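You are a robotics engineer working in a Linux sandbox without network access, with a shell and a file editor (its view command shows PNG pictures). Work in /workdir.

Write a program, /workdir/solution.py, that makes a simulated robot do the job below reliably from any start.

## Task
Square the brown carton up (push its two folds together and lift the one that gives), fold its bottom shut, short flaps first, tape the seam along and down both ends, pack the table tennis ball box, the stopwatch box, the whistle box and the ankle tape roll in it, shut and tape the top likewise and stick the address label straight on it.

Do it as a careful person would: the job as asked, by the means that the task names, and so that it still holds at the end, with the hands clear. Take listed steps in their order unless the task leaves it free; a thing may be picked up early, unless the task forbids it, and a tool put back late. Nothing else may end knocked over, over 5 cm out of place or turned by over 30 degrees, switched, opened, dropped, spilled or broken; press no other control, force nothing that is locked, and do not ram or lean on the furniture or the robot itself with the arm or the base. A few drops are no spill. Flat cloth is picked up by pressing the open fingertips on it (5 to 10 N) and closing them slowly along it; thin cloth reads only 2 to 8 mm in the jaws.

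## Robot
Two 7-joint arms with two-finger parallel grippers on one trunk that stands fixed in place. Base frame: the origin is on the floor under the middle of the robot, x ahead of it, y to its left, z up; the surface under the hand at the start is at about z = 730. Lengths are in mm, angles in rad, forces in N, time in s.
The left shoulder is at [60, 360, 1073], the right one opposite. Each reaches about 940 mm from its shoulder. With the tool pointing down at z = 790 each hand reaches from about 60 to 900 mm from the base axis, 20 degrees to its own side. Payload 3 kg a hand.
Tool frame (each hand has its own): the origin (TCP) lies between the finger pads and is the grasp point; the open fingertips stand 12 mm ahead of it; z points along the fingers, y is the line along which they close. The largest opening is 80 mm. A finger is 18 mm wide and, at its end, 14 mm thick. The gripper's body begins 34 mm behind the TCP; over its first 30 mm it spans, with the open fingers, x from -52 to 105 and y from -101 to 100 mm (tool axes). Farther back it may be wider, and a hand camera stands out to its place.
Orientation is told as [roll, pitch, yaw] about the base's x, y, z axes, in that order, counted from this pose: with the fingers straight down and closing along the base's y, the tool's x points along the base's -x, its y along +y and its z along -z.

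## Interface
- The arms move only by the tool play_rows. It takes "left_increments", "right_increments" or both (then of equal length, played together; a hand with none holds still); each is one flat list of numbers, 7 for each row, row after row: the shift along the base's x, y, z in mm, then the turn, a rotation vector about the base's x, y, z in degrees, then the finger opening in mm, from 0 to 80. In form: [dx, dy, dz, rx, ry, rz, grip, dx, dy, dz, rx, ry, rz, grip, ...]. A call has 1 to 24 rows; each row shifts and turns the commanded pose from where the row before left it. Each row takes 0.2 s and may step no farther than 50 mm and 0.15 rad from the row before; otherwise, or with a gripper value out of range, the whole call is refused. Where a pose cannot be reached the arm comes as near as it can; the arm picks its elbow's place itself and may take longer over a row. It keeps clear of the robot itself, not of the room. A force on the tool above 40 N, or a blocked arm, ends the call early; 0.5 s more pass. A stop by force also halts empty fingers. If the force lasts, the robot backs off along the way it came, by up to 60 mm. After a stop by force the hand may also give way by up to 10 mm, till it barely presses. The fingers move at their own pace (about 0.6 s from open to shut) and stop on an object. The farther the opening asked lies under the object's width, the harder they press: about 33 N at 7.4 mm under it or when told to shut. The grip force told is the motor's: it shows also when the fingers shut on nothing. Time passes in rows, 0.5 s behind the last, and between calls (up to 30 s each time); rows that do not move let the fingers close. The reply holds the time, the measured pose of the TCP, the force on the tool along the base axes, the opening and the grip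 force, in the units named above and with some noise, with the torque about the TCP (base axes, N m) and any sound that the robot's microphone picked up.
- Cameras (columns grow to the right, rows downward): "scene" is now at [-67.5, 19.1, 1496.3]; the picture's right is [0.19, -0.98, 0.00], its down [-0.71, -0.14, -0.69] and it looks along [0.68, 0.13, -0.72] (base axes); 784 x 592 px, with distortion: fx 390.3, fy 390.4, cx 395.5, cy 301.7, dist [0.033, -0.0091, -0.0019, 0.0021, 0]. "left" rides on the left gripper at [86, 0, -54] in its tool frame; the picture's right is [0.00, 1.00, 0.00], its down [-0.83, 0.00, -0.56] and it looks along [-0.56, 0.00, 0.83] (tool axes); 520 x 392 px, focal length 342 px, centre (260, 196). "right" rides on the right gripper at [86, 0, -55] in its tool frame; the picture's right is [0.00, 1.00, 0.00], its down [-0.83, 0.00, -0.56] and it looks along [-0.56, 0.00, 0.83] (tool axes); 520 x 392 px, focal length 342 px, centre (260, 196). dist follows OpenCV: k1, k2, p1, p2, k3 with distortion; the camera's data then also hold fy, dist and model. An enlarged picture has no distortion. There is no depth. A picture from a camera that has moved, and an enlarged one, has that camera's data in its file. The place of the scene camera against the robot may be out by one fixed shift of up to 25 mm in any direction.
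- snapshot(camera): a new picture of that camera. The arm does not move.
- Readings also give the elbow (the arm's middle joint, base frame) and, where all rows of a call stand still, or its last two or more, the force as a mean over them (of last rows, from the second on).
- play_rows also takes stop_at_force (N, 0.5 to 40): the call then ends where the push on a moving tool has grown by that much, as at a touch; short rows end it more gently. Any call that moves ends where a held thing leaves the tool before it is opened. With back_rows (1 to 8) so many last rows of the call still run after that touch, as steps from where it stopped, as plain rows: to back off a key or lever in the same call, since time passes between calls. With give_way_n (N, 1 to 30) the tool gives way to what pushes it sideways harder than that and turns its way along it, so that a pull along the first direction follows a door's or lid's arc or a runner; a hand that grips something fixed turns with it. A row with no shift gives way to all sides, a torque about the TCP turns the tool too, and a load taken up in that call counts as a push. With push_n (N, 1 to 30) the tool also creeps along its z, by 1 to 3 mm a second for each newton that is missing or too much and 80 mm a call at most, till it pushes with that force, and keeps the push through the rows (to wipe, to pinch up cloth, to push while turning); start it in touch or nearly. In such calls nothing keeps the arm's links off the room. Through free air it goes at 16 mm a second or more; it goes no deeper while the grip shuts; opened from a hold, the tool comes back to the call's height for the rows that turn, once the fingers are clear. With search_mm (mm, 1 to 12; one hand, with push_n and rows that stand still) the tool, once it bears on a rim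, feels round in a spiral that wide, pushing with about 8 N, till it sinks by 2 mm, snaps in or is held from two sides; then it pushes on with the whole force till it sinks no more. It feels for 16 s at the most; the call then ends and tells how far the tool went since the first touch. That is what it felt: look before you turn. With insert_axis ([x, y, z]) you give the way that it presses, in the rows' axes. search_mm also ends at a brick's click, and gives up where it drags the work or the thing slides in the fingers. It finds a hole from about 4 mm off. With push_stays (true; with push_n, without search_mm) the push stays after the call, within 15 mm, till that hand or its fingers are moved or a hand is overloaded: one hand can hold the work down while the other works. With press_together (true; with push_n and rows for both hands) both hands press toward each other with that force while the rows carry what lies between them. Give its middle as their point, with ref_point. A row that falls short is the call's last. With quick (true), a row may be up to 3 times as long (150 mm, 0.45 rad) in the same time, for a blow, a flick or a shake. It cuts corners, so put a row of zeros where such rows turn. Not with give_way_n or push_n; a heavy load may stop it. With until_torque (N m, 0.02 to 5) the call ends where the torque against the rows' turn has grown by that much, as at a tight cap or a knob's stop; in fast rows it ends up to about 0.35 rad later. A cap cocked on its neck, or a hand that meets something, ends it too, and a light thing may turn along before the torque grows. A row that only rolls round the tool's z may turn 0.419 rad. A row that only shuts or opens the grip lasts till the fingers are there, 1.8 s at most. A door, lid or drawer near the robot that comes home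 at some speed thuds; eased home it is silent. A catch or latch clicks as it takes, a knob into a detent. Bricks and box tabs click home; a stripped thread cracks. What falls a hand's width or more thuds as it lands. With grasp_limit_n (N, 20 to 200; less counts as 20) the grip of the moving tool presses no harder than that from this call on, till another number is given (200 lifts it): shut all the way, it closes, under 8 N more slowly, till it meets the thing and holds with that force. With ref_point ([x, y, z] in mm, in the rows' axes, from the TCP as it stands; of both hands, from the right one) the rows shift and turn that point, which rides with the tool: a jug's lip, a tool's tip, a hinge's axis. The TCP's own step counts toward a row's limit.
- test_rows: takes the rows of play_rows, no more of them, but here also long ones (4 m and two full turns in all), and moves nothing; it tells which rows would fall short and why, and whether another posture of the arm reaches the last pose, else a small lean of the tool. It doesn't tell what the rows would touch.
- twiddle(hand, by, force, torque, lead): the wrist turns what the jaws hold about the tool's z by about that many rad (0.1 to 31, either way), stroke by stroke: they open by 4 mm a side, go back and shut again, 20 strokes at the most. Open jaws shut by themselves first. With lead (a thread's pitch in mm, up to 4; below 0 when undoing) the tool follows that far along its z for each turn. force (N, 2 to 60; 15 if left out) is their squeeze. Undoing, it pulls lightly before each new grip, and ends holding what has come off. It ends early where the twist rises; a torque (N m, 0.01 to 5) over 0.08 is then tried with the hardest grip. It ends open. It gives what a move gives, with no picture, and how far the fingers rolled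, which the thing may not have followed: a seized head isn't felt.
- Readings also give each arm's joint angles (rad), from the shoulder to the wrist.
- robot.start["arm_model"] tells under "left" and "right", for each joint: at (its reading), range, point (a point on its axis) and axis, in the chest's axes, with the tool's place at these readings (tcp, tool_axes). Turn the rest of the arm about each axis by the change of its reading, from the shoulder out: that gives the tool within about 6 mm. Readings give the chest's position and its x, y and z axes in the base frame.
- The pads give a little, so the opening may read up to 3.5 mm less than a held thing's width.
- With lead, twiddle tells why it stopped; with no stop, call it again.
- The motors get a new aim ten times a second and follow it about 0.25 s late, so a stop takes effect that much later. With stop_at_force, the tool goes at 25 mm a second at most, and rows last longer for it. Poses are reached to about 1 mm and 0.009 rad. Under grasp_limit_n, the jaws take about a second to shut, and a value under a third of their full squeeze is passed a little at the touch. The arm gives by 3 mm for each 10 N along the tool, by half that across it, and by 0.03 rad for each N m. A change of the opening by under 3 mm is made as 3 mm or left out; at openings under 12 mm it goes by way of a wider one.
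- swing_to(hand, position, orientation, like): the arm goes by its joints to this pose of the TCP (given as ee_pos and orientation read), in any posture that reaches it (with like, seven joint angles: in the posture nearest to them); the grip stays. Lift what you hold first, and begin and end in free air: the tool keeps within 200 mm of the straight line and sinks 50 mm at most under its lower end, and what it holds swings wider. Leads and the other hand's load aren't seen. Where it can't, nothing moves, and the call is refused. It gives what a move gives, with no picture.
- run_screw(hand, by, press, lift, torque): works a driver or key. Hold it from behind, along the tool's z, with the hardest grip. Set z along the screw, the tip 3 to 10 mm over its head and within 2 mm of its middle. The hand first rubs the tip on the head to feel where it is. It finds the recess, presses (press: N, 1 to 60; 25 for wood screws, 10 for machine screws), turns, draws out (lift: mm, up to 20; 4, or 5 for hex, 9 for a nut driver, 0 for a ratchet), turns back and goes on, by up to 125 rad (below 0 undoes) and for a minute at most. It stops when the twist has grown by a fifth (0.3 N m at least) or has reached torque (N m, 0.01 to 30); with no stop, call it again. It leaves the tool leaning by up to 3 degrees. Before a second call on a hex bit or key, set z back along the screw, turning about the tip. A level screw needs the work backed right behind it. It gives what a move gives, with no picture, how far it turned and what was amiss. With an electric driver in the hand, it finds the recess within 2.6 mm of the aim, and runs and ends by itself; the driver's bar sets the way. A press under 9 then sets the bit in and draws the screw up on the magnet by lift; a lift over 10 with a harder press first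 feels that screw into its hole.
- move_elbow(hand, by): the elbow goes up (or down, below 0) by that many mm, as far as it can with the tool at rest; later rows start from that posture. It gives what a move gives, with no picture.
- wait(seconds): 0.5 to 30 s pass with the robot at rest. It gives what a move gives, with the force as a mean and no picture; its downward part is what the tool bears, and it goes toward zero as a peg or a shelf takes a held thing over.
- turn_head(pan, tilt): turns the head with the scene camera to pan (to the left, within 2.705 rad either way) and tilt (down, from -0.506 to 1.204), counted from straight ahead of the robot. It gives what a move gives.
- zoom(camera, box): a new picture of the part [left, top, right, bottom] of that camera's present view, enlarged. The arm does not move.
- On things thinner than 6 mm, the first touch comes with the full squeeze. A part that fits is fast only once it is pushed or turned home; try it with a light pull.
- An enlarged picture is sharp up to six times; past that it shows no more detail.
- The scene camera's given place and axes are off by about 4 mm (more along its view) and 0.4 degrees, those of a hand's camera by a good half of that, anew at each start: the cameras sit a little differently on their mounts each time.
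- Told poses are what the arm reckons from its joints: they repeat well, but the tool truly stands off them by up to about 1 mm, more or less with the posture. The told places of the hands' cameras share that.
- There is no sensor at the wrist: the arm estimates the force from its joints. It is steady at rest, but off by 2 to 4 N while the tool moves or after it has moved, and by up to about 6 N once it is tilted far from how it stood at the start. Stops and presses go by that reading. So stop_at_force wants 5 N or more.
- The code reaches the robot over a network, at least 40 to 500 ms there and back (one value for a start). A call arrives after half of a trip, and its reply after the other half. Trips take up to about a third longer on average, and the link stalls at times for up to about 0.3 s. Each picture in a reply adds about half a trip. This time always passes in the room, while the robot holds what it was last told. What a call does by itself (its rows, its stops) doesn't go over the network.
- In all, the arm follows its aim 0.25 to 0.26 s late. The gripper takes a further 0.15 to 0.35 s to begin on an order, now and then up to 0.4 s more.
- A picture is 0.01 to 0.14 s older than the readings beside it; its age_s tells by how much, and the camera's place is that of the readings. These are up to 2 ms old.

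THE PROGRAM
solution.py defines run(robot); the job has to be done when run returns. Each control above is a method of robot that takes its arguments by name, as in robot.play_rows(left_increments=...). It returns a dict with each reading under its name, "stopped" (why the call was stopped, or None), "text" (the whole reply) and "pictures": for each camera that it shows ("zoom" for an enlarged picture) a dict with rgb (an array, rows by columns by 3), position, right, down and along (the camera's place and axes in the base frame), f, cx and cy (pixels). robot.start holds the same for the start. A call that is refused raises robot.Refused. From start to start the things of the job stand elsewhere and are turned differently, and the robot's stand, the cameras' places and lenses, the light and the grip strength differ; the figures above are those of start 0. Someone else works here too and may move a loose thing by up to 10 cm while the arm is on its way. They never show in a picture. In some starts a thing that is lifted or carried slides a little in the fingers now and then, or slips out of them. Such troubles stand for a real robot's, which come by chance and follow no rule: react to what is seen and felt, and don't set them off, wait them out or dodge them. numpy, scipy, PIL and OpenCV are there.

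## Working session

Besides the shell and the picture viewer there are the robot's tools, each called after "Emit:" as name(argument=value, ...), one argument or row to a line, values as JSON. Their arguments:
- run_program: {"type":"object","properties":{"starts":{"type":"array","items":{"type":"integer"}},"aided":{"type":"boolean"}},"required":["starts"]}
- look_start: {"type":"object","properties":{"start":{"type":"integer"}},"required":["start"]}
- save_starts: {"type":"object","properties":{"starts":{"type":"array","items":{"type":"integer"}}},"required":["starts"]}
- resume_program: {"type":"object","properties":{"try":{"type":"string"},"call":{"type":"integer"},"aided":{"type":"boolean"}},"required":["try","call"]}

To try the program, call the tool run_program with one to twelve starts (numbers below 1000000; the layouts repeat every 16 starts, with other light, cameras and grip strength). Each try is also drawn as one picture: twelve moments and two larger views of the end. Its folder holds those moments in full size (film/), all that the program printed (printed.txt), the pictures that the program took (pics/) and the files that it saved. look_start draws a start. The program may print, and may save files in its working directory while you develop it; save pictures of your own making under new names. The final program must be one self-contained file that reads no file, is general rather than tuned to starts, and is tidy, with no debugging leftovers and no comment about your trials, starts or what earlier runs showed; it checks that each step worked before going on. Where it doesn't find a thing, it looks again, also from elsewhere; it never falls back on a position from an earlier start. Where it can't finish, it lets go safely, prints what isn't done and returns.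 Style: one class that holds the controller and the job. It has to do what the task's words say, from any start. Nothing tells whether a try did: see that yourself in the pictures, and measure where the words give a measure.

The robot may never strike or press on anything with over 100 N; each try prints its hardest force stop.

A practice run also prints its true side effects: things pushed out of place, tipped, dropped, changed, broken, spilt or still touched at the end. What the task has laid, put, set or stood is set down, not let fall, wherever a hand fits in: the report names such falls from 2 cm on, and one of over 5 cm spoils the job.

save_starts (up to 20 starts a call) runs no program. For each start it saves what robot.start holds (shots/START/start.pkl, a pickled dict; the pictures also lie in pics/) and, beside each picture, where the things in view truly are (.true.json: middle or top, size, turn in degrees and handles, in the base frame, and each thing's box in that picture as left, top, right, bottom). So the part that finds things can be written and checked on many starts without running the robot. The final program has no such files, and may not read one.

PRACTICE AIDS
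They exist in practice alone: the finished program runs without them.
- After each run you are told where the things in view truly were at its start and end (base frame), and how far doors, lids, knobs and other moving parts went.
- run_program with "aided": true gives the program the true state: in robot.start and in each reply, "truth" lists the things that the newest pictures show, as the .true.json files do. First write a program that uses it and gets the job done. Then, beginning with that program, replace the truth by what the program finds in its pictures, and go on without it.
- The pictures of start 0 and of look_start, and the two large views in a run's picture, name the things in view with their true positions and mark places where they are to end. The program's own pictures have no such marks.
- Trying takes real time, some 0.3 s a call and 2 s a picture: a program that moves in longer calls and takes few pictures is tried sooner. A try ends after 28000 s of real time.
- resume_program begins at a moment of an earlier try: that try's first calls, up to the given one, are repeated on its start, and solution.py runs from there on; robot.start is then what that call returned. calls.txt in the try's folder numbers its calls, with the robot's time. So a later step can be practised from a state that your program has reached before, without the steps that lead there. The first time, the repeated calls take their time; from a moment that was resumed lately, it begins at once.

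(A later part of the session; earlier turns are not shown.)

Emit:
run_program(
  starts=[20,24,25,26,27,28,29,30,31],
  aided=true,
)

```text
start 20: the program ran to its end; ended at 100 s after 66 calls; force stops 0; side effects: none; picture: runs/041_start20/film.png
truly, at the start (base frame, mm): table tennis ball box middle [324.0, 408.0, 761.0], turned 85.0 degrees; brown carton inside top [365.0, 136.0, 813.0], turned -94.0 degrees; stopwatch box middle [408.0, 445.0, 755.0], turned 85.0 degrees; whistle box middle [393.0, 336.0, 754.0], turned 85.0 degrees; ankle tape roll middle [469.0, 359.0, 759.0], turned 85.0 degrees; address label middle [589.0, 260.0, 805.0], turned -70.0 degrees; gear board middle [399.0, 401.0, 735.0], turned 85.0 degrees; yellow plug middle [563.0, 514.0, 737.0], turned 90.0 degrees; blue plug middle [563.0, 486.0, 737.0], turned 90.0 degrees; yellow plug middle [563.0, 546.0, 737.0], turned 90.0 degrees; red plug middle [563.0, 574.0, 737.0], turned 90.0 degrees; blue plug middle [563.0, 454.0, 737.0], turned 90.0 degrees; red plug middle [563.0, 606.0, 737.0], turned 90.0 degrees; brown carton left top flap middle [499.0, 158.0, 738.0], turned to 0.0 degrees (shut 90.0, open 0.0); brown carton front top flap middle [501.0, 127.0, 732.0], turned to 0.0 degrees (shut 90.0, open 0.0); brown carton back top flap middle [491.0, -32.0, 741.0], turned to 0.0 degrees (shut 90.0, open 0.0)
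truly, at the end (base frame, mm): brown carton middle [410.0, 133.0, 732.0], turned -94.0 degrees; table tennis ball box middle [324.0, 408.0, 761.0], turned 85.0 degrees; brown carton inside top [365.0, 136.0, 813.0], turned -94.0 degrees; stopwatch box middle [407.0, 446.0, 755.0], turned 85.0 degrees; whistle box middle [392.0, 336.0, 754.0], turned 85.0 degrees; ankle tape roll middle [469.0, 359.0, 759.0], turned 85.0 degrees; address label middle [589.0, 260.0, 805.0], turned -70.0 degrees; red tape gun middle [471.0, -337.0, 769.0], turned 4.0 degrees; tape gun board middle [478.0, -341.0, 735.0], turned -86.0 degrees; gear board middle [399.0, 401.0, 735.0], turned 85.0 degrees; label feeder middle [613.0, 269.0, 767.0], turned -70.0 degrees; brown carton left wall middle [412.0, 163.0, 738.0], turned to 2.0 degrees (shut 90.0, open 0.0); blue plug middle [563.0, 454.0, 737.0], turned 90.0 degrees; brown carton left top flap middle [499.0, 158.0, 738.0], turned to 0.0 degrees (shut 90.0, open 0.0); blue plug middle [563.0, 486.0, 737.0], turned 90.0 degrees; brown carton left bottom flap middle [324.0, 168.0, 738.0], turned to 0.0 degrees (shut 90.0, open 0.0)
truly, parts that move: brown carton left top flap turns from 90 (shut) to 0 (open) degrees: 0 at the start, 0 to 0 on the way, 0 at the end; brown carton front top flap turns from 90 (shut) to 0 (open) degrees: 0 at the start, 0 to 0 on the way, 0 at the end; brown carton back top flap turns from 90 (shut) to 0 (open) degrees: 0 at the start, 0 to 0 on the way, 0 at the end; brown carton left wall turns from 90 (shut) to 0 (open) degrees: 2 at the start, 2 to 2 on the way, 2 at the end; brown carton back wall turns from 90 (shut) to 0 (open) degrees: 178 at the start, 178 to 178 on the way, 178 at the end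; brown carton left bottom flap turns from 90 (shut) to 0 (open) degrees: 0 at the start, 0 to 0 on the way, 0 at the end; brown carton front bottom flap turns from 90 (shut) to 0 (open) degrees: 0 at the start, 0 to 0 on the way, 0 at the end; brown carton back bottom flap turns from 90 (shut) to 0 (open) degrees: 0 at the start, 0 to 0 on the way, 0 at the end

start 24: the program ran to its end; ended at 106 s after 66 calls; force stops 0; side effects: none; picture: runs/041_start24/film.png
truly, at the start (base frame, mm): brown carton middle [594.0, -109.0, 732.0], turned -2.0 degrees; table tennis ball box middle [643.0, 270.0, 761.0], turned -83.0 degrees; brown carton inside top [593.0, -154.0, 813.0], turned -2.0 degrees; stopwatch box middle [570.0, 215.0, 755.0], turned -83.0 degrees; whistle box middle [561.0, 325.0, 754.0], turned -83.0 degrees; ankle tape roll middle [491.0, 286.0, 759.0], turned -83.0 degrees; address label middle [748.0, 200.0, 805.0], turned -92.0 degrees; gear board middle [569.0, 260.0, 735.0], turned -83.0 degrees; blue plug middle [713.0, 404.0, 737.0], turned 90.0 degrees; blue plug middle [713.0, 436.0, 737.0], turned 90.0 degrees; brown carton left bottom flap middle [562.0, -196.0, 738.0], turned to 0.0 degrees (shut 90.0, open 0.0); yellow plug middle [713.0, 464.0, 737.0], turned 90.0 degrees; brown carton front bottom flap middle [592.0, -201.0, 732.0], turned to 0.0 degrees (shut 90.0, open 0.0); brown carton left wall middle [564.0, -109.0, 738.0], turned to 2.0 degrees (shut 90.0, open 0.0); yellow plug middle [713.0, 496.0, 737.0], turned 90.0 degrees; label feeder middle [774.0, 200.0, 767.0], turned -92.0 degrees
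truly, at the end (base frame, mm): brown carton middle [594.0, -109.0, 732.0], turned -2.0 degrees; table tennis ball box middle [642.0, 270.0, 761.0], turned -83.0 degrees; brown carton inside top [593.0, -154.0, 813.0], turned -2.0 degrees; stopwatch box middle [568.0, 215.0, 755.0], turned -83.0 degrees; whistle box middle [561.0, 325.0, 754.0], turned -83.0 degrees; ankle tape roll middle [490.0, 285.0, 759.0], turned -83.0 degrees; address label middle [748.0, 200.0, 805.0], turned -92.0 degrees; gear board middle [569.0, 260.0, 735.0], turned -83.0 degrees; red tape gun middle [620.0, -398.0, 769.0], turned 2.0 degrees; brown carton left bottom flap middle [562.0, -196.0, 738.0], turned to 0.0 degrees (shut 90.0, open 0.0); tape gun board middle [626.0, -403.0, 735.0], turned -88.0 degrees; brown carton front bottom flap middle [592.0, -201.0, 732.0], turned to 0.0 degrees (shut 90.0, open 0.0); brown carton left wall middle [564.0, -109.0, 738.0], turned to 2.0 degrees (shut 90.0, open 0.0); blue plug middle [713.0, 404.0, 737.0], turned 90.0 degrees; blue plug middle [713.0, 436.0, 737.0], turned 90.0 degrees
truly, parts that move: brown carton left bottom flap turns from 90 (shut) to 0 (open) degrees: 0 at the start, 0 to 0 on the way, 0 at the end; brown carton front bottom flap turns from 90 (shut) to 0 (open) degrees: 0 at the start, 0 to 0 on the way, 0 at the end; brown carton left wall turns from 90 (shut) to 0 (open) degrees: 2 at the start, 2 to 2 on the way, 2 at the end; brown carton left top flap turns from 90 (shut) to 0 (open) degrees: 0 at the start, 0 to 0 on the way, 0 at the end; brown carton front top flap turns from 90 (shut) to 0 (open) degrees: 0 at the start, 0 to 0 on the way, 0 at the end; brown carton back bottom flap turns from 90 (shut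) to 0 (open) degrees: 0 at the start, 0 to 0 on the way, 0 at the end; brown carton back wall turns from 90 (shut) to 0 (open) degrees: 178 at the start, 178 to 178 on the way, 178 at the end; brown carton back top flap turns from 90 (shut) to 0 (open) degrees: 0 at the start, 0 to 0 on the way, 0 at the end

start 25: the program ran to its end; ended at 127 s after 66 calls; force stops 0; side effects: none; picture: runs/041_start25/film.png
truly, at the start (base frame, mm): brown carton middle [555.0, -15.0, 732.0], turned -71.0 degrees; table tennis ball box middle [618.0, 254.0, 761.0], turned -91.0 degrees; brown carton inside top [513.0, -30.0, 813.0], turned -71.0 degrees; stopwatch box middle [537.0, 211.0, 755.0], turned -91.0 degrees; whistle box middle [544.0, 321.0, 754.0], turned -91.0 degrees; ankle tape roll middle [469.0, 292.0, 759.0], turned -91.0 degrees; address label middle [716.0, 197.0, 805.0], turned -89.0 degrees; brown carton back wall middle [608.0, -166.0, 741.0], turned to 178.0 degrees (shut 90.0, open 0.0); brown carton back bottom flap middle [522.0, -196.0, 741.0], turned to 0.0 degrees (shut 90.0, open 0.0); gear board middle [543.0, 256.0, 735.0], turned -91.0 degrees; brown carton left wall middle [545.0, 14.0, 738.0], turned to 2.0 degrees (shut 90.0, open 0.0); brown carton back top flap middle [694.0, -135.0, 741.0], turned to 0.0 degrees (shut 90.0, open 0.0); brown carton front bottom flap middle [469.0, -45.0, 732.0], turned to 0.0 degrees (shut 90.0, open 0.0); brown carton left bottom flap middle [463.0, -15.0, 738.0], turned to 0.0 degrees (shut 90.0, open 0.0); brown carton front top flap middle [641.0, 16.0, 732.0], turned to 0.0 degrees (shut 90.0, open 0.0); brown carton left top flap middle [628.0, 43.0, 738.0], turned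 to 0.0 degrees (shut 90.0, open 0.0)
truly, at the end (base frame, mm): brown carton middle [555.0, -15.0, 732.0], turned -71.0 degrees; table tennis ball box middle [618.0, 255.0, 761.0], turned -91.0 degrees; brown carton inside top [513.0, -30.0, 813.0], turned -71.0 degrees; stopwatch box middle [537.0, 211.0, 755.0], turned -91.0 degrees; whistle box middle [544.0, 320.0, 754.0], turned -91.0 degrees; ankle tape roll middle [469.0, 292.0, 759.0], turned -91.0 degrees; address label middle [716.0, 197.0, 805.0], turned -89.0 degrees; gear board middle [543.0, 256.0, 735.0], turned -91.0 degrees; brown carton back bottom flap middle [522.0, -196.0, 741.0], turned to 0.0 degrees (shut 90.0, open 0.0); brown carton right bottom flap middle [536.0, -223.0, 735.0], turned to -0.0 degrees (shut 90.0, open 0.0); red tape gun middle [622.0, -405.0, 769.0], turned -4.0 degrees; tape gun board middle [628.0, -411.0, 735.0], turned -94.0 degrees; brown carton back wall middle [608.0, -166.0, 741.0], turned to 178.0 degrees (shut 90.0, open 0.0); blue plug middle [713.0, 404.0, 737.0], turned 90.0 degrees; blue plug middle [713.0, 436.0, 737.0], turned 90.0 degrees
truly, parts that move: brown carton back wall turns from 90 (shut) to 0 (open) degrees: 178 at the start, 178 to 178 on the way, 178 at the end; brown carton back bottom flap turns from 90 (shut) to 0 (open) degrees: 0 at the start, 0 to 0 on the way, 0 at the end; brown carton left wall turns from 90 (shut) to 0 (open) degrees: 2 at the start, 2 to 2 on the way, 2 at the end; brown carton back top flap turns from 90 (shut) to 0 (open) degrees: 0 at the start, 0 to 0 on the way, 0 at the end; brown carton front bottom flap turns from 90 (shut) to 0 (open) degrees: 0 at the start, 0 to 0 on the way, 0 at the end; brown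 carton left bottom flap turns from 90 (shut) to 0 (open) degrees: 0 at the start, 0 to 0 on the way, 0 at the end; brown carton front top flap turns from 90 (shut) to 0 (open) degrees: 0 at the start, 0 to 0 on the way, 0 at the end; brown carton left top flap turns from 90 (shut) to 0 (open) degrees: 0 at the start, 0 to 0 on the way, 0 at the end

start 26: the program ran to its end; ended at 100 s after 66 calls; force stops 0; side effects: none; picture: runs/041_start26/film.png
truly, at the start (base frame, mm): brown carton middle [700.0, 93.0, 732.0], turned -103.0 degrees; table tennis ball box middle [608.0, 467.0, 761.0], turned -4.0 degrees; brown carton inside top [657.0, 102.0, 813.0], turned -103.0 degrees; stopwatch box middle [648.0, 384.0, 755.0], turned -4.0 degrees; whistle box middle [538.0, 397.0, 754.0], turned -4.0 degrees; ankle tape roll middle [563.0, 321.0, 759.0], turned -4.0 degrees; address label middle [797.0, 303.0, 805.0], turned -68.0 degrees; brown carton back bottom flap middle [576.0, -43.0, 741.0], turned to 0.0 degrees (shut 90.0, open 0.0); brown carton back wall middle [665.0, -63.0, 741.0], turned to 178.0 degrees (shut 90.0, open 0.0); brown carton right bottom flap middle [573.0, -74.0, 735.0], turned to -0.0 degrees (shut 90.0, open 0.0); brown carton front bottom flap middle [611.0, 113.0, 732.0], turned to 0.0 degrees (shut 90.0, open 0.0); brown carton left bottom flap middle [621.0, 141.0, 738.0], turned to 0.0 degrees (shut 90.0, open 0.0); brown carton back top flap middle [754.0, -83.0, 741.0], turned to 0.0 degrees (shut 90.0, open 0.0); brown carton left wall middle [707.0, 122.0, 738.0], turned to 2.0 degrees (shut 90.0, open 0.0); brown carton front top flap middle [789.0, 73.0, 732.0], turned to 0.0 degrees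 (shut 90.0, open 0.0); brown carton left top flap middle [792.0, 103.0, 738.0], turned to 0.0 degrees (shut 90.0, open 0.0)
truly, at the end (base frame, mm): table tennis ball box middle [609.0, 466.0, 761.0], turned -4.0 degrees; brown carton inside top [657.0, 102.0, 813.0], turned -103.0 degrees; stopwatch box middle [647.0, 383.0, 755.0], turned -4.0 degrees; whistle box middle [538.0, 396.0, 754.0], turned -4.0 degrees; ankle tape roll middle [562.0, 321.0, 759.0], turned -4.0 degrees; address label middle [797.0, 303.0, 805.0], turned -68.0 degrees; gear board middle [603.0, 392.0, 735.0], turned -4.0 degrees; red tape gun middle [661.0, -378.0, 769.0], turned 9.0 degrees; tape gun board middle [669.0, -383.0, 735.0], turned -81.0 degrees; brown carton left bottom flap middle [621.0, 141.0, 738.0], turned to 0.0 degrees (shut 90.0, open 0.0); brown carton front bottom flap middle [611.0, 113.0, 732.0], turned to 0.0 degrees (shut 90.0, open 0.0); brown carton right bottom flap middle [573.0, -74.0, 735.0], turned to -0.0 degrees (shut 90.0, open 0.0)
truly, parts that move: brown carton back bottom flap turns from 90 (shut) to 0 (open) degrees: 0 at the start, 0 to 0 on the way, 0 at the end; brown carton back wall turns from 90 (shut) to 0 (open) degrees: 178 at the start, 178 to 178 on the way, 178 at the end; brown carton right bottom flap turns from 90 (shut) to 0 (open) degrees: -0 at the start, -0 to -0 on the way, -0 at the end; brown carton front bottom flap turns from 90 (shut) to 0 (open) degrees: 0 at the start, 0 to 0 on the way, 0 at the end; brown carton left bottom flap turns from 90 (shut) to 0 (open) degrees: 0 at the start, 0 to 0 on the way, 0 at the end; brown carton back top flap turns from 90 (shut) to 0 (open) degrees: 0 at the start, 0 to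 0 on the way, 0 at the end; brown carton left wall turns from 90 (shut) to 0 (open) degrees: 2 at the start, 2 to 2 on the way, 2 at the end; brown carton front top flap turns from 90 (shut) to 0 (open) degrees: 0 at the start, 0 to 0 on the way, 0 at the end

start 27: the program ran to its end; ended at 102 s after 66 calls; force stops 0; side effects: none; picture: runs/041_start27/film.png
truly, at the start (base frame, mm): brown carton middle [574.0, 45.0, 732.0], turned -83.0 degrees; table tennis ball box middle [566.0, 303.0, 761.0], turned -91.0 degrees; brown carton inside top [529.0, 40.0, 813.0], turned -83.0 degrees; stopwatch box middle [486.0, 258.0, 755.0], turned -91.0 degrees; whistle box middle [492.0, 368.0, 754.0], turned -91.0 degrees; ankle tape roll middle [417.0, 339.0, 759.0], turned -91.0 degrees; address label middle [699.0, 309.0, 805.0], turned -107.0 degrees; brown carton back top flap middle [685.0, -102.0, 741.0], turned to 0.0 degrees (shut 90.0, open 0.0); brown carton back wall middle [594.0, -113.0, 741.0], turned to 178.0 degrees (shut 90.0, open 0.0); brown carton front top flap middle [664.0, 57.0, 732.0], turned to 0.0 degrees (shut 90.0, open 0.0); brown carton left top flap middle [657.0, 86.0, 738.0], turned to 0.0 degrees (shut 90.0, open 0.0); gear board middle [491.0, 303.0, 735.0], turned -91.0 degrees; brown carton left wall middle [570.0, 75.0, 738.0], turned to 2.0 degrees (shut 90.0, open 0.0); carton leaflet middle [914.0, -109.0, 863.0], turned -88.0 degrees; brown carton back bottom flap middle [503.0, -125.0, 741.0], turned to 0.0 degrees (shut 90.0, open 0.0); brown carton front bottom flap middle [483.0, 34.0, 732.0], turned to 0.0 degrees (shut 90.0, open 0.0)
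truly, at the end (base frame, mm): brown carton middle [574.0, 45.0, 732.0], turned -83.0 degrees; table tennis ball box middle [566.0, 303.0, 761.0], turned -91.0 degrees; brown carton inside top [529.0, 40.0, 813.0], turned -83.0 degrees; stopwatch box middle [486.0, 259.0, 755.0], turned -91.0 degrees; whistle box middle [492.0, 369.0, 754.0], turned -91.0 degrees; ankle tape roll middle [418.0, 340.0, 759.0], turned -90.0 degrees; address label middle [699.0, 309.0, 805.0], turned -107.0 degrees; red tape gun middle [549.0, -369.0, 769.0], turned 0.0 degrees; gear board middle [491.0, 303.0, 735.0], turned -91.0 degrees; tape gun board middle [555.0, -375.0, 735.0], turned -90.0 degrees; brown carton right bottom flap middle [511.0, -154.0, 735.0], turned to -0.0 degrees (shut 90.0, open 0.0); brown carton back bottom flap middle [503.0, -125.0, 741.0], turned to 0.0 degrees (shut 90.0, open 0.0); label feeder middle [724.0, 301.0, 767.0], turned -107.0 degrees; blue plug middle [663.0, 454.0, 737.0], turned 90.0 degrees; brown carton back wall middle [594.0, -113.0, 741.0], turned to 178.0 degrees (shut 90.0, open 0.0); brown carton left bottom flap middle [483.0, 64.0, 738.0], turned to 0.0 degrees (shut 90.0, open 0.0)
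truly, parts that move: brown carton back top flap turns from 90 (shut) to 0 (open) degrees: 0 at the start, 0 to 0 on the way, 0 at the end; brown carton back wall turns from 90 (shut) to 0 (open) degrees: 178 at the start, 178 to 178 on the way, 178 at the end; brown carton front top flap turns from 90 (shut) to 0 (open) degrees: 0 at the start, 0 to 0 on the way, 0 at the end; brown carton left top flap turns from 90 (shut) to 0 (open) degrees: 0 at the start, 0 to 0 on the way, 0 at the end; brown carton left wall turns from 90 (shut) to 0 (open) degrees: 2 at the start, 2 to 2 on the way, 2 at the end; brown carton back bottom flap turns from 90 (shut) to 0 (open) degrees: 0 at the start, 0 to 0 on the way, 0 at the end; brown carton front bottom flap turns from 90 (shut) to 0 (open) degrees: 0 at the start, 0 to 0 on the way, 0 at the end; brown carton left bottom flap turns from 90 (shut) to 0 (open) degrees: 0 at the start, 0 to 0 on the way, 0 at the end

start 28: the program ran to its end; ended at 52 s after 30 calls; force stops 1, the hardest at 67 N; side effects: parcel label is still touched; picture: runs/041_start28/film.png
truly, at the start (base frame, mm): brown carton middle [673.0, 5.0, 732.0], turned -99.0 degrees; table tennis ball box middle [733.0, 260.0, 761.0], turned -90.0 degrees; brown carton inside top [629.0, 12.0, 813.0], turned -99.0 degrees; stopwatch box middle [653.0, 215.0, 755.0], turned -90.0 degrees; whistle box middle [658.0, 325.0, 754.0], turned -90.0 degrees; ankle tape roll middle [584.0, 295.0, 759.0], turned -90.0 degrees; address label middle [842.0, 264.0, 805.0], turned -96.0 degrees; brown carton back bottom flap middle [559.0, -139.0, 741.0], turned to 0.0 degrees (shut 90.0, open 0.0); brown carton right bottom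 flap middle [558.0, -169.0, 735.0], turned to -0.0 degrees (shut 90.0, open 0.0); brown carton back wall middle [649.0, -153.0, 741.0], turned to 178.0 degrees (shut 90.0, open 0.0); brown carton back top flap middle [740.0, -166.0, 741.0], turned to 0.0 degrees (shut 90.0, open 0.0); brown carton front bottom flap middle [583.0, 19.0, 732.0], turned to 0.0 degrees (shut 90.0, open 0.0); brown carton left bottom flap middle [591.0, 48.0, 738.0], turned to 0.0 degrees (shut 90.0, open 0.0); brown carton left wall middle [678.0, 35.0, 738.0], turned to 2.0 degrees (shut 90.0, open 0.0); red tape gun middle [717.0, -372.0, 769.0], turned -9.0 degrees; brown carton front top flap middle [763.0, -8.0, 732.0], turned to 0.0 degrees (shut 90.0, open 0.0)
truly, at the end (base frame, mm): brown carton middle [673.0, 5.0, 732.0], turned -99.0 degrees; table tennis ball box middle [733.0, 260.0, 761.0], turned -90.0 degrees; brown carton inside top [629.0, 12.0, 813.0], turned -99.0 degrees; stopwatch box middle [653.0, 215.0, 755.0], turned -90.0 degrees; whistle box middle [658.0, 325.0, 754.0], turned -90.0 degrees; ankle tape roll middle [584.0, 295.0, 759.0], turned -90.0 degrees; address label middle [842.0, 264.0, 806.0], turned -96.0 degrees; gear board middle [658.0, 260.0, 735.0], turned -90.0 degrees; label feeder middle [867.0, 261.0, 767.0], turned -96.0 degrees; blue plug middle [813.0, 404.0, 737.0], turned 90.0 degrees; blue plug middle [813.0, 436.0, 737.0], turned 90.0 degrees; yellow plug middle [813.0, 464.0, 737.0], turned 90.0 degrees; brown carton left wall middle [678.0, 35.0, 738.0], turned to 2.0 degrees (shut 90.0, open 0.0); brown carton left top flap middle [764.0, 22.0, 738.0], turned to 0.0 degrees (shut 90.0, open 0.0); yellow plug middle [813.0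, 496.0, 737.0], turned 90.0 degrees; brown carton left bottom flap middle [591.0, 48.0, 738.0], turned to 0.0 degrees (shut 90.0, open 0.0)
truly, parts that move: brown carton back bottom flap turns from 90 (shut) to 0 (open) degrees: 0 at the start, 0 to 0 on the way, 0 at the end; brown carton right bottom flap turns from 90 (shut) to 0 (open) degrees: -0 at the start, -0 to -0 on the way, -0 at the end; brown carton back wall turns from 90 (shut) to 0 (open) degrees: 178 at the start, 178 to 178 on the way, 178 at the end; brown carton back top flap turns from 90 (shut) to 0 (open) degrees: 0 at the start, 0 to 0 on the way, 0 at the end; brown carton front bottom flap turns from 90 (shut) to 0 (open) degrees: 0 at the start, 0 to 0 on the way, 0 at the end; brown carton left bottom flap turns from 90 (shut) to 0 (open) degrees: 0 at the start, 0 to 0 on the way, 0 at the end; brown carton left wall turns from 90 (shut) to 0 (open) degrees: 2 at the start, 2 to 2 on the way, 2 at the end; brown carton front top flap turns from 90 (shut) to 0 (open) degrees: 0 at the start, 0 to 0 on the way, 0 at the end

start 29: the program ran to its end; ended at 112 s after 66 calls; force stops 0; side effects: none; picture: runs/041_start29/film.png
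truly, at the start (base frame, mm): brown carton middle [575.0, -24.0, 732.0], turned -104.0 degrees; table tennis ball box middle [624.0, 233.0, 761.0], turned -86.0 degrees; brown carton inside top [532.0, -13.0, 813.0], turned -104.0 degrees; stopwatch box middle [547.0, 182.0, 755.0], turned -86.0 degrees; whistle box middle [544.0, 292.0, 754.0], turned -86.0 degrees; ankle tape roll middle [473.0, 257.0, 759.0], turned -86.0 degrees; address label middle [745.0, 231.0, 805.0], turned -104.0 degrees; gear board middle [549.0, 228.0, 735.0], turned -86.0 degrees; brown carton back wall middle [536.0, -179.0, 741.0], turned to 178.0 degrees (shut 90.0, open 0.0); brown carton back bottom flap middle [447.0, -156.0, 741.0], turned to 0.0 degrees (shut 90.0, open 0.0); blue plug middle [713.0, 404.0, 737.0], turned 90.0 degrees; brown carton back top flap middle [624.0, -201.0, 741.0], turned to 0.0 degrees (shut 90.0, open 0.0); blue plug middle [713.0, 436.0, 737.0], turned 90.0 degrees; brown carton left wall middle [583.0, 5.0, 738.0], turned to 2.0 degrees (shut 90.0, open 0.0); brown carton left bottom flap middle [498.0, 27.0, 738.0], turned to 0.0 degrees (shut 90.0, open 0.0); brown carton front bottom flap middle [487.0, -1.0, 732.0], turned to 0.0 degrees (shut 90.0, open 0.0)
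truly, at the end (base frame, mm): table tennis ball box middle [624.0, 234.0, 761.0], turned -86.0 degrees; brown carton inside top [532.0, -13.0, 813.0], turned -104.0 degrees; stopwatch box middle [547.0, 183.0, 755.0], turned -86.0 degrees; whistle box middle [544.0, 292.0, 754.0], turned -86.0 degrees; ankle tape roll middle [473.0, 258.0, 759.0], turned -85.0 degrees; address label middle [745.0, 231.0, 805.0], turned -104.0 degrees; red tape gun middle [609.0, -407.0, 769.0], turned -4.0 degrees; gear board middle [549.0, 228.0, 735.0], turned -86.0 degrees; brown carton right bottom flap middle [444.0, -186.0, 735.0], turned to -0.0 degrees (shut 90.0, open 0.0); brown carton right wall middle [528.0, -208.0, 735.0], turned to 2.0 degrees (shut 90.0, open 0.0); brown carton back wall middle [536.0, -179.0, 741.0], turned to 178.0 degrees (shut 90.0, open 0.0); brown carton back bottom flap middle [447.0, -156.0, 741.0], turned to 0.0 degrees (shut 90.0, open 0.0); tape gun board middle [615.0, -413.0, 735.0], turned -94.0 degrees; brown carton right top flap middle [613.0, -229.0, 735.0], turned to -0.0 degrees (shut 90.0, open 0.0); brown carton back top flap middle [624.0, -201.0, 741.0], turned to 0.0 degrees (shut 90.0, open 0.0); blue plug middle [713.0, 404.0, 737.0], turned 90.0 degrees
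truly, parts that move: brown carton back wall turns from 90 (shut) to 0 (open) degrees: 178 at the start, 178 to 178 on the way, 178 at the end; brown carton back bottom flap turns from 90 (shut) to 0 (open) degrees: 0 at the start, 0 to 0 on the way, 0 at the end; brown carton back top flap turns from 90 (shut) to 0 (open) degrees: 0 at the start, 0 to 0 on the way, 0 at the end; brown carton left wall turns from 90 (shut) to 0 (open) degrees: 2 at the start, 2 to 2 on the way, 2 at the end; brown carton left bottom flap turns from 90 (shut) to 0 (open) degrees: 0 at the start, 0 to 0 on the way, 0 at the end; brown carton front bottom flap turns from 90 (shut) to 0 (open) degrees: 0 at the start, 0 to 0 on the way, 0 at the end; brown carton front top flap turns from 90 (shut) to 0 (open) degrees: 0 at the start, 0 to 0 on the way, 0 at the end; brown carton left top flap turns from 90 (shut) to 0 (open) degrees: 0 at the start, 0 to 0 on the way, 0 at the end

start 30: the program ran to its end; ended at 110 s after 66 calls; force stops 0; side effects: none; picture: runs/041_start30/film.png
truly, at the start (base frame, mm): brown carton middle [631.0, 143.0, 732.0], turned -82.0 degrees; table tennis ball box middle [587.0, 327.0, 761.0], turned -179.0 degrees; brown carton inside top [586.0, 136.0, 813.0], turned -82.0 degrees; stopwatch box middle [540.0, 406.0, 755.0], turned -179.0 degrees; whistle box middle [650.0, 404.0, 754.0], turned -179.0 degrees; ankle tape roll middle [618.0, 477.0, 759.0], turned -179.0 degrees; address label middle [771.0, 297.0, 805.0], turned -66.0 degrees; brown carton back wall middle [654.0, -16.0, 741.0], turned to 178.0 degrees (shut 90.0, open 0.0); brown carton back bottom flap middle [563.0, -29.0, 741.0], turned to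 0.0 degrees (shut 90.0, open 0.0); brown carton right bottom flap middle [571.0, -58.0, 735.0], turned to -0.0 degrees (shut 90.0, open 0.0); brown carton back top flap middle [744.0, -2.0, 741.0], turned to 0.0 degrees (shut 90.0, open 0.0); gear board middle [585.0, 402.0, 735.0], turned -179.0 degrees; brown carton front bottom flap middle [540.0, 129.0, 732.0], turned to 0.0 degrees (shut 90.0, open 0.0); brown carton left wall middle [626.0, 172.0, 738.0], turned to 2.0 degrees (shut 90.0, open 0.0); brown carton left bottom flap middle [540.0, 160.0, 738.0], turned to 0.0 degrees (shut 90.0, open 0.0); brown carton front top flap middle [721.0, 156.0, 732.0], turned to 0.0 degrees (shut 90.0, open 0.0)
truly, at the end (base frame, mm): brown carton middle [631.0, 143.0, 732.0], turned -82.0 degrees; table tennis ball box middle [587.0, 327.0, 761.0], turned -179.0 degrees; brown carton inside top [586.0, 136.0, 813.0], turned -82.0 degrees; stopwatch box middle [540.0, 406.0, 755.0], turned -179.0 degrees; whistle box middle [627.0, 393.0, 754.0], turned -178.0 degrees; ankle tape roll middle [618.0, 477.0, 759.0], turned -178.0 degrees; address label middle [771.0, 297.0, 805.0], turned -66.0 degrees; gear board middle [585.0, 402.0, 735.0], turned -179.0 degrees; brown carton left bottom flap middle [540.0, 160.0, 738.0], turned to 0.0 degrees (shut 90.0, open 0.0); red tape gun middle [665.0, -363.0, 769.0], turned -9.0 degrees; tape gun board middle [670.0, -369.0, 735.0], turned -99.0 degrees; brown carton front bottom flap middle [540.0, 129.0, 732.0], turned to 0.0 degrees (shut 90.0, open 0.0); brown carton left wall middle [626.0, 172.0, 738.0], turned to 2.0 degrees (shut 90.0, open 0.0)
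truly, parts that move: brown carton back wall turns from 90 (shut) to 0 (open) degrees: 178 at the start, 178 to 178 on the way, 178 at the end; brown carton back bottom flap turns from 90 (shut) to 0 (open) degrees: 0 at the start, 0 to 0 on the way, 0 at the end; brown carton right bottom flap turns from 90 (shut) to 0 (open) degrees: -0 at the start, -0 to -0 on the way, -0 at the end; brown carton back top flap turns from 90 (shut) to 0 (open) degrees: 0 at the start, 0 to 0 on the way, 0 at the end; brown carton front bottom flap turns from 90 (shut) to 0 (open) degrees: 0 at the start, 0 to 0 on the way, 0 at the end; brown carton left wall turns from 90 (shut) to 0 (open) degrees: 2 at the start, 2 to 2 on the way, 2 at the end; brown carton left bottom flap turns from 90 (shut) to 0 (open) degrees: 0 at the start, 0 to 0 on the way, 0 at the end; brown carton front top flap turns from 90 (shut) to 0 (open) degrees: 0 at the start, 0 to 0 on the way, 0 at the end

start 31: the program ran to its end; ended at 109 s after 66 calls; force stops 0; side effects: none; picture: runs/041_start31/film.png
truly, at the start (base frame, mm): table tennis ball box middle [465.0, 288.0, 761.0], turned -90.0 degrees; brown carton inside top [414.0, 56.0, 813.0], turned -90.0 degrees; stopwatch box middle [385.0, 243.0, 755.0], turned -90.0 degrees; whistle box middle [390.0, 353.0, 754.0], turned -90.0 degrees; ankle tape roll middle [316.0, 322.0, 759.0], turned -90.0 degrees; address label middle [608.0, 295.0, 805.0], turned -75.0 degrees; brown carton back wall middle [458.0, -104.0, 741.0], turned to 178.0 degrees (shut 90.0, open 0.0); brown carton back top flap middle [549.0, -104.0, 741.0], turned to 0.0 degrees (shut 90.0, open 0.0); brown carton back bottom flap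 middle [367.0, -104.0, 741.0], turned to 0.0 degrees (shut 90.0, open 0.0); brown carton left wall middle [458.0, 86.0, 738.0], turned to 2.0 degrees (shut 90.0, open 0.0); brown carton front top flap middle [550.0, 55.0, 732.0], turned to 0.0 degrees (shut 90.0, open 0.0); blue plug middle [563.0, 454.0, 737.0], turned 90.0 degrees; blue plug middle [563.0, 486.0, 737.0], turned 90.0 degrees; brown carton left top flap middle [546.0, 86.0, 738.0], turned to 0.0 degrees (shut 90.0, open 0.0); yellow plug middle [563.0, 514.0, 737.0], turned 90.0 degrees; brown carton front bottom flap middle [367.0, 56.0, 732.0], turned to 0.0 degrees (shut 90.0, open 0.0)
truly, at the end (base frame, mm): table tennis ball box middle [466.0, 288.0, 761.0], turned -90.0 degrees; brown carton inside top [414.0, 56.0, 813.0], turned -90.0 degrees; stopwatch box middle [386.0, 250.0, 755.0], turned -90.0 degrees; whistle box middle [391.0, 353.0, 754.0], turned -90.0 degrees; ankle tape roll middle [317.0, 322.0, 759.0], turned -90.0 degrees; address label middle [608.0, 295.0, 805.0], turned -75.0 degrees; red tape gun middle [466.0, -298.0, 769.0], turned -3.0 degrees; tape gun board middle [472.0, -304.0, 735.0], turned -93.0 degrees; gear board middle [390.0, 288.0, 735.0], turned -90.0 degrees; label feeder middle [633.0, 302.0, 767.0], turned -75.0 degrees; blue plug middle [563.0, 454.0, 737.0], turned 90.0 degrees; blue plug middle [563.0, 486.0, 737.0], turned 90.0 degrees; brown carton right wall middle [458.0, -135.0, 735.0], turned to 2.0 degrees (shut 90.0, open 0.0); brown carton back wall middle [458.0, -104.0, 741.0], turned to 178.0 degrees (shut 90.0, open 0.0); yellow plug middle [563.0, 514.0, 737.0], turned 90.0 degrees; brown carton right top flap middle [545.0, -135.0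, 735.0], turned to -0.0 degrees (shut 90.0, open 0.0)
truly, parts that move: brown carton back wall turns from 90 (shut) to 0 (open) degrees: 178 at the start, 178 to 178 on the way, 178 at the end; brown carton back top flap turns from 90 (shut) to 0 (open) degrees: 0 at the start, 0 to 0 on the way, 0 at the end; brown carton back bottom flap turns from 90 (shut) to 0 (open) degrees: 0 at the start, 0 to 0 on the way, 0 at the end; brown carton left wall turns from 90 (shut) to 0 (open) degrees: 2 at the start, 2 to 2 on the way, 2 at the end; brown carton front top flap turns from 90 (shut) to 0 (open) degrees: 0 at the start, 0 to 0 on the way, 0 at the end; brown carton left top flap turns from 90 (shut) to 0 (open) degrees: 0 at the start, 0 to 0 on the way, 0 at the end; brown carton front bottom flap turns from 90 (shut) to 0 (open) degrees: 0 at the start, 0 to 0 on the way, 0 at the end; brown carton left bottom flap turns from 90 (shut) to 0 (open) degrees: 0 at the start, 0 to 0 on the way, 0 at the end
```

```bash
cd /workdir; for d in $(ls -d runs/* | tail -9); do echo $d; grep -v "^   T" $d/out.txt | grep -v "HELD.* \(19\|20\|21\|22\)\.\] 0" | cut -c1-160; done
```

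```text
runs/041_start20
HELD ankle tape roll [ 0.  1. 21.] 1 54.0
runs/041_start24
runs/041_start25
   ! stopped in row 5 (left hand): the force on the tool changed by as much as was asked; the commanded pose now lies on the row's line, as far along as the too
L [618. 254. 770.] e [0.1 0.4 6. ] 0.2 F [0.2, 0.4, 0.4] w 56.2
L [618. 254. 770.] e [ 0.4 -0.4  4.2] 1.3 F [-0.5, 0.9, 8.4] w 41.0 ey 328 [ 0.1  0.6  0.1  2.1 -0.6  0.6 -0.9]
HELD table tennis ball box [-1.  1. 16.] 1 41.0
runs/041_start26
runs/041_start27
L [566. 303. 770.] e [2.1 0.3 3.8] 1.1 F [0.0, 0.3, 7.1] w 56.0
L [566. 303. 770.] e [ 2.  -0.4  3.6] 1.2 F [1.9, -0.8, 6.1] w 41.2 ey 341 [ 0.1  0.5  0.1  2.3 -0.7  0.5 -0.9]
HELD table tennis ball box [ 0.  0. 17.] 1 41.2
HELD stopwatch box [ 0.  0. 18.] 0 51.0
runs/041_start28
   ! stopped in row 3 (left hand): the force on the tool changed by as much as was asked; the commanded pose now lies on the row's line, as far along as the too
L [733. 260. 770.] e [ 0.1  0.1 21.8] 0.5 F [-4.5, 1.0, 2.4] w 55.6
   ! stopped in row 3 (left hand): the force on the tool passed its limit at 67 N (the readings are from after the stop); the commanded pose is now the measured
eft=(P,None,0),hold=3,grasp_limit_n=20,quiet=True)
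                                                                                                  ~~~~^^^^^^^^^^^^^^^^^^^^^^^^^^^^^^^^^^^^^^^^^^^^^^^^^^^^
  File "solution.py", line 72, in go
    if 'stop_at_force' not in kw: s.see();raise Exception('stopped')
                                          ^^^^^^^^^^^^^^^^^^^^^^^^^^
Exception: stopped

runs/041_start29
L [624. 233. 770.] e [ 1.2 -0.8  4.1] 1.1 F [-1.0, 0.0, 7.0] w 56.0
L [624. 233. 770.] e [ 1.  -1.   4.1] 1.2 F [-1.5, -0.4, 11.8] w 39.1 ey 321 [ 0.1  0.6  0.2  2.  -0.6  0.7 -0.8]
HELD table tennis ball box [-1.  2. 16.] 1 39.1
HELD ankle tape roll [ 0.  1. 21.] 1 52.3
runs/041_start30
   ! stopped in row 4 (left hand): the force on the tool changed by as much as was asked; the commanded pose now lies on the row's line, as far along as the too
L [650. 404. 765.] e [ 0.3 -0.6 17.4] 0.3 F [0.1, 1.6, 0.6] w 55.8
L [650. 404. 765.] e [ 5.9 -3.9 15.5] 1.7 F [2.0, -8.8, 28.8] w 31.6 ey 395 [-0.2  0.7  0.1  1.8 -0.1  0.9 -0. ]
HELD whistle box [-23. -11.   0.] 0 0.0
L [650. 404. 768.] e [ 5.9  0.9 13.3] 1.1 F [4.3, 2.8, 24.0] w 0.0 ey 394 [-0.2  0.7  0.1  1.8 -0.1  0.9  0. ]
L [650. 404. 768.] e [ 6.4  1.5 13.5] 1.3 F [1.5, 0.6, 2.1] w 57.3 ey 394 [-0.2  0.7  0.1  1.8 -0.1  0.9  0. ]
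MOVED ankle tape roll 91.5 whistle box [650. 404. 754.] [627. 393. 754.] -178.0 0
HELD ankle tape roll [ 0.  0. 21.] 1 53.0
runs/041_start31
   ! stopped in row 5 (left hand): the force on the tool changed by as much as was asked; the commanded pose now lies on the row's line, as far along as the too
L [465. 288. 770.] e [-0.3 -0.2  4.5] 0.2 F [-0.4, -0.7, -1.3] w 55.9
HELD table tennis ball box [ 1.  0. 18.] 1 40.6
   ! heard: thud | stopped in row 22 (left hand): the held thing left the tool; the commanded pose is now the measured one
MOVED lost 70.4 stopwatch box [385. 243. 755.] [386. 250. 755.] -90.0 0
```

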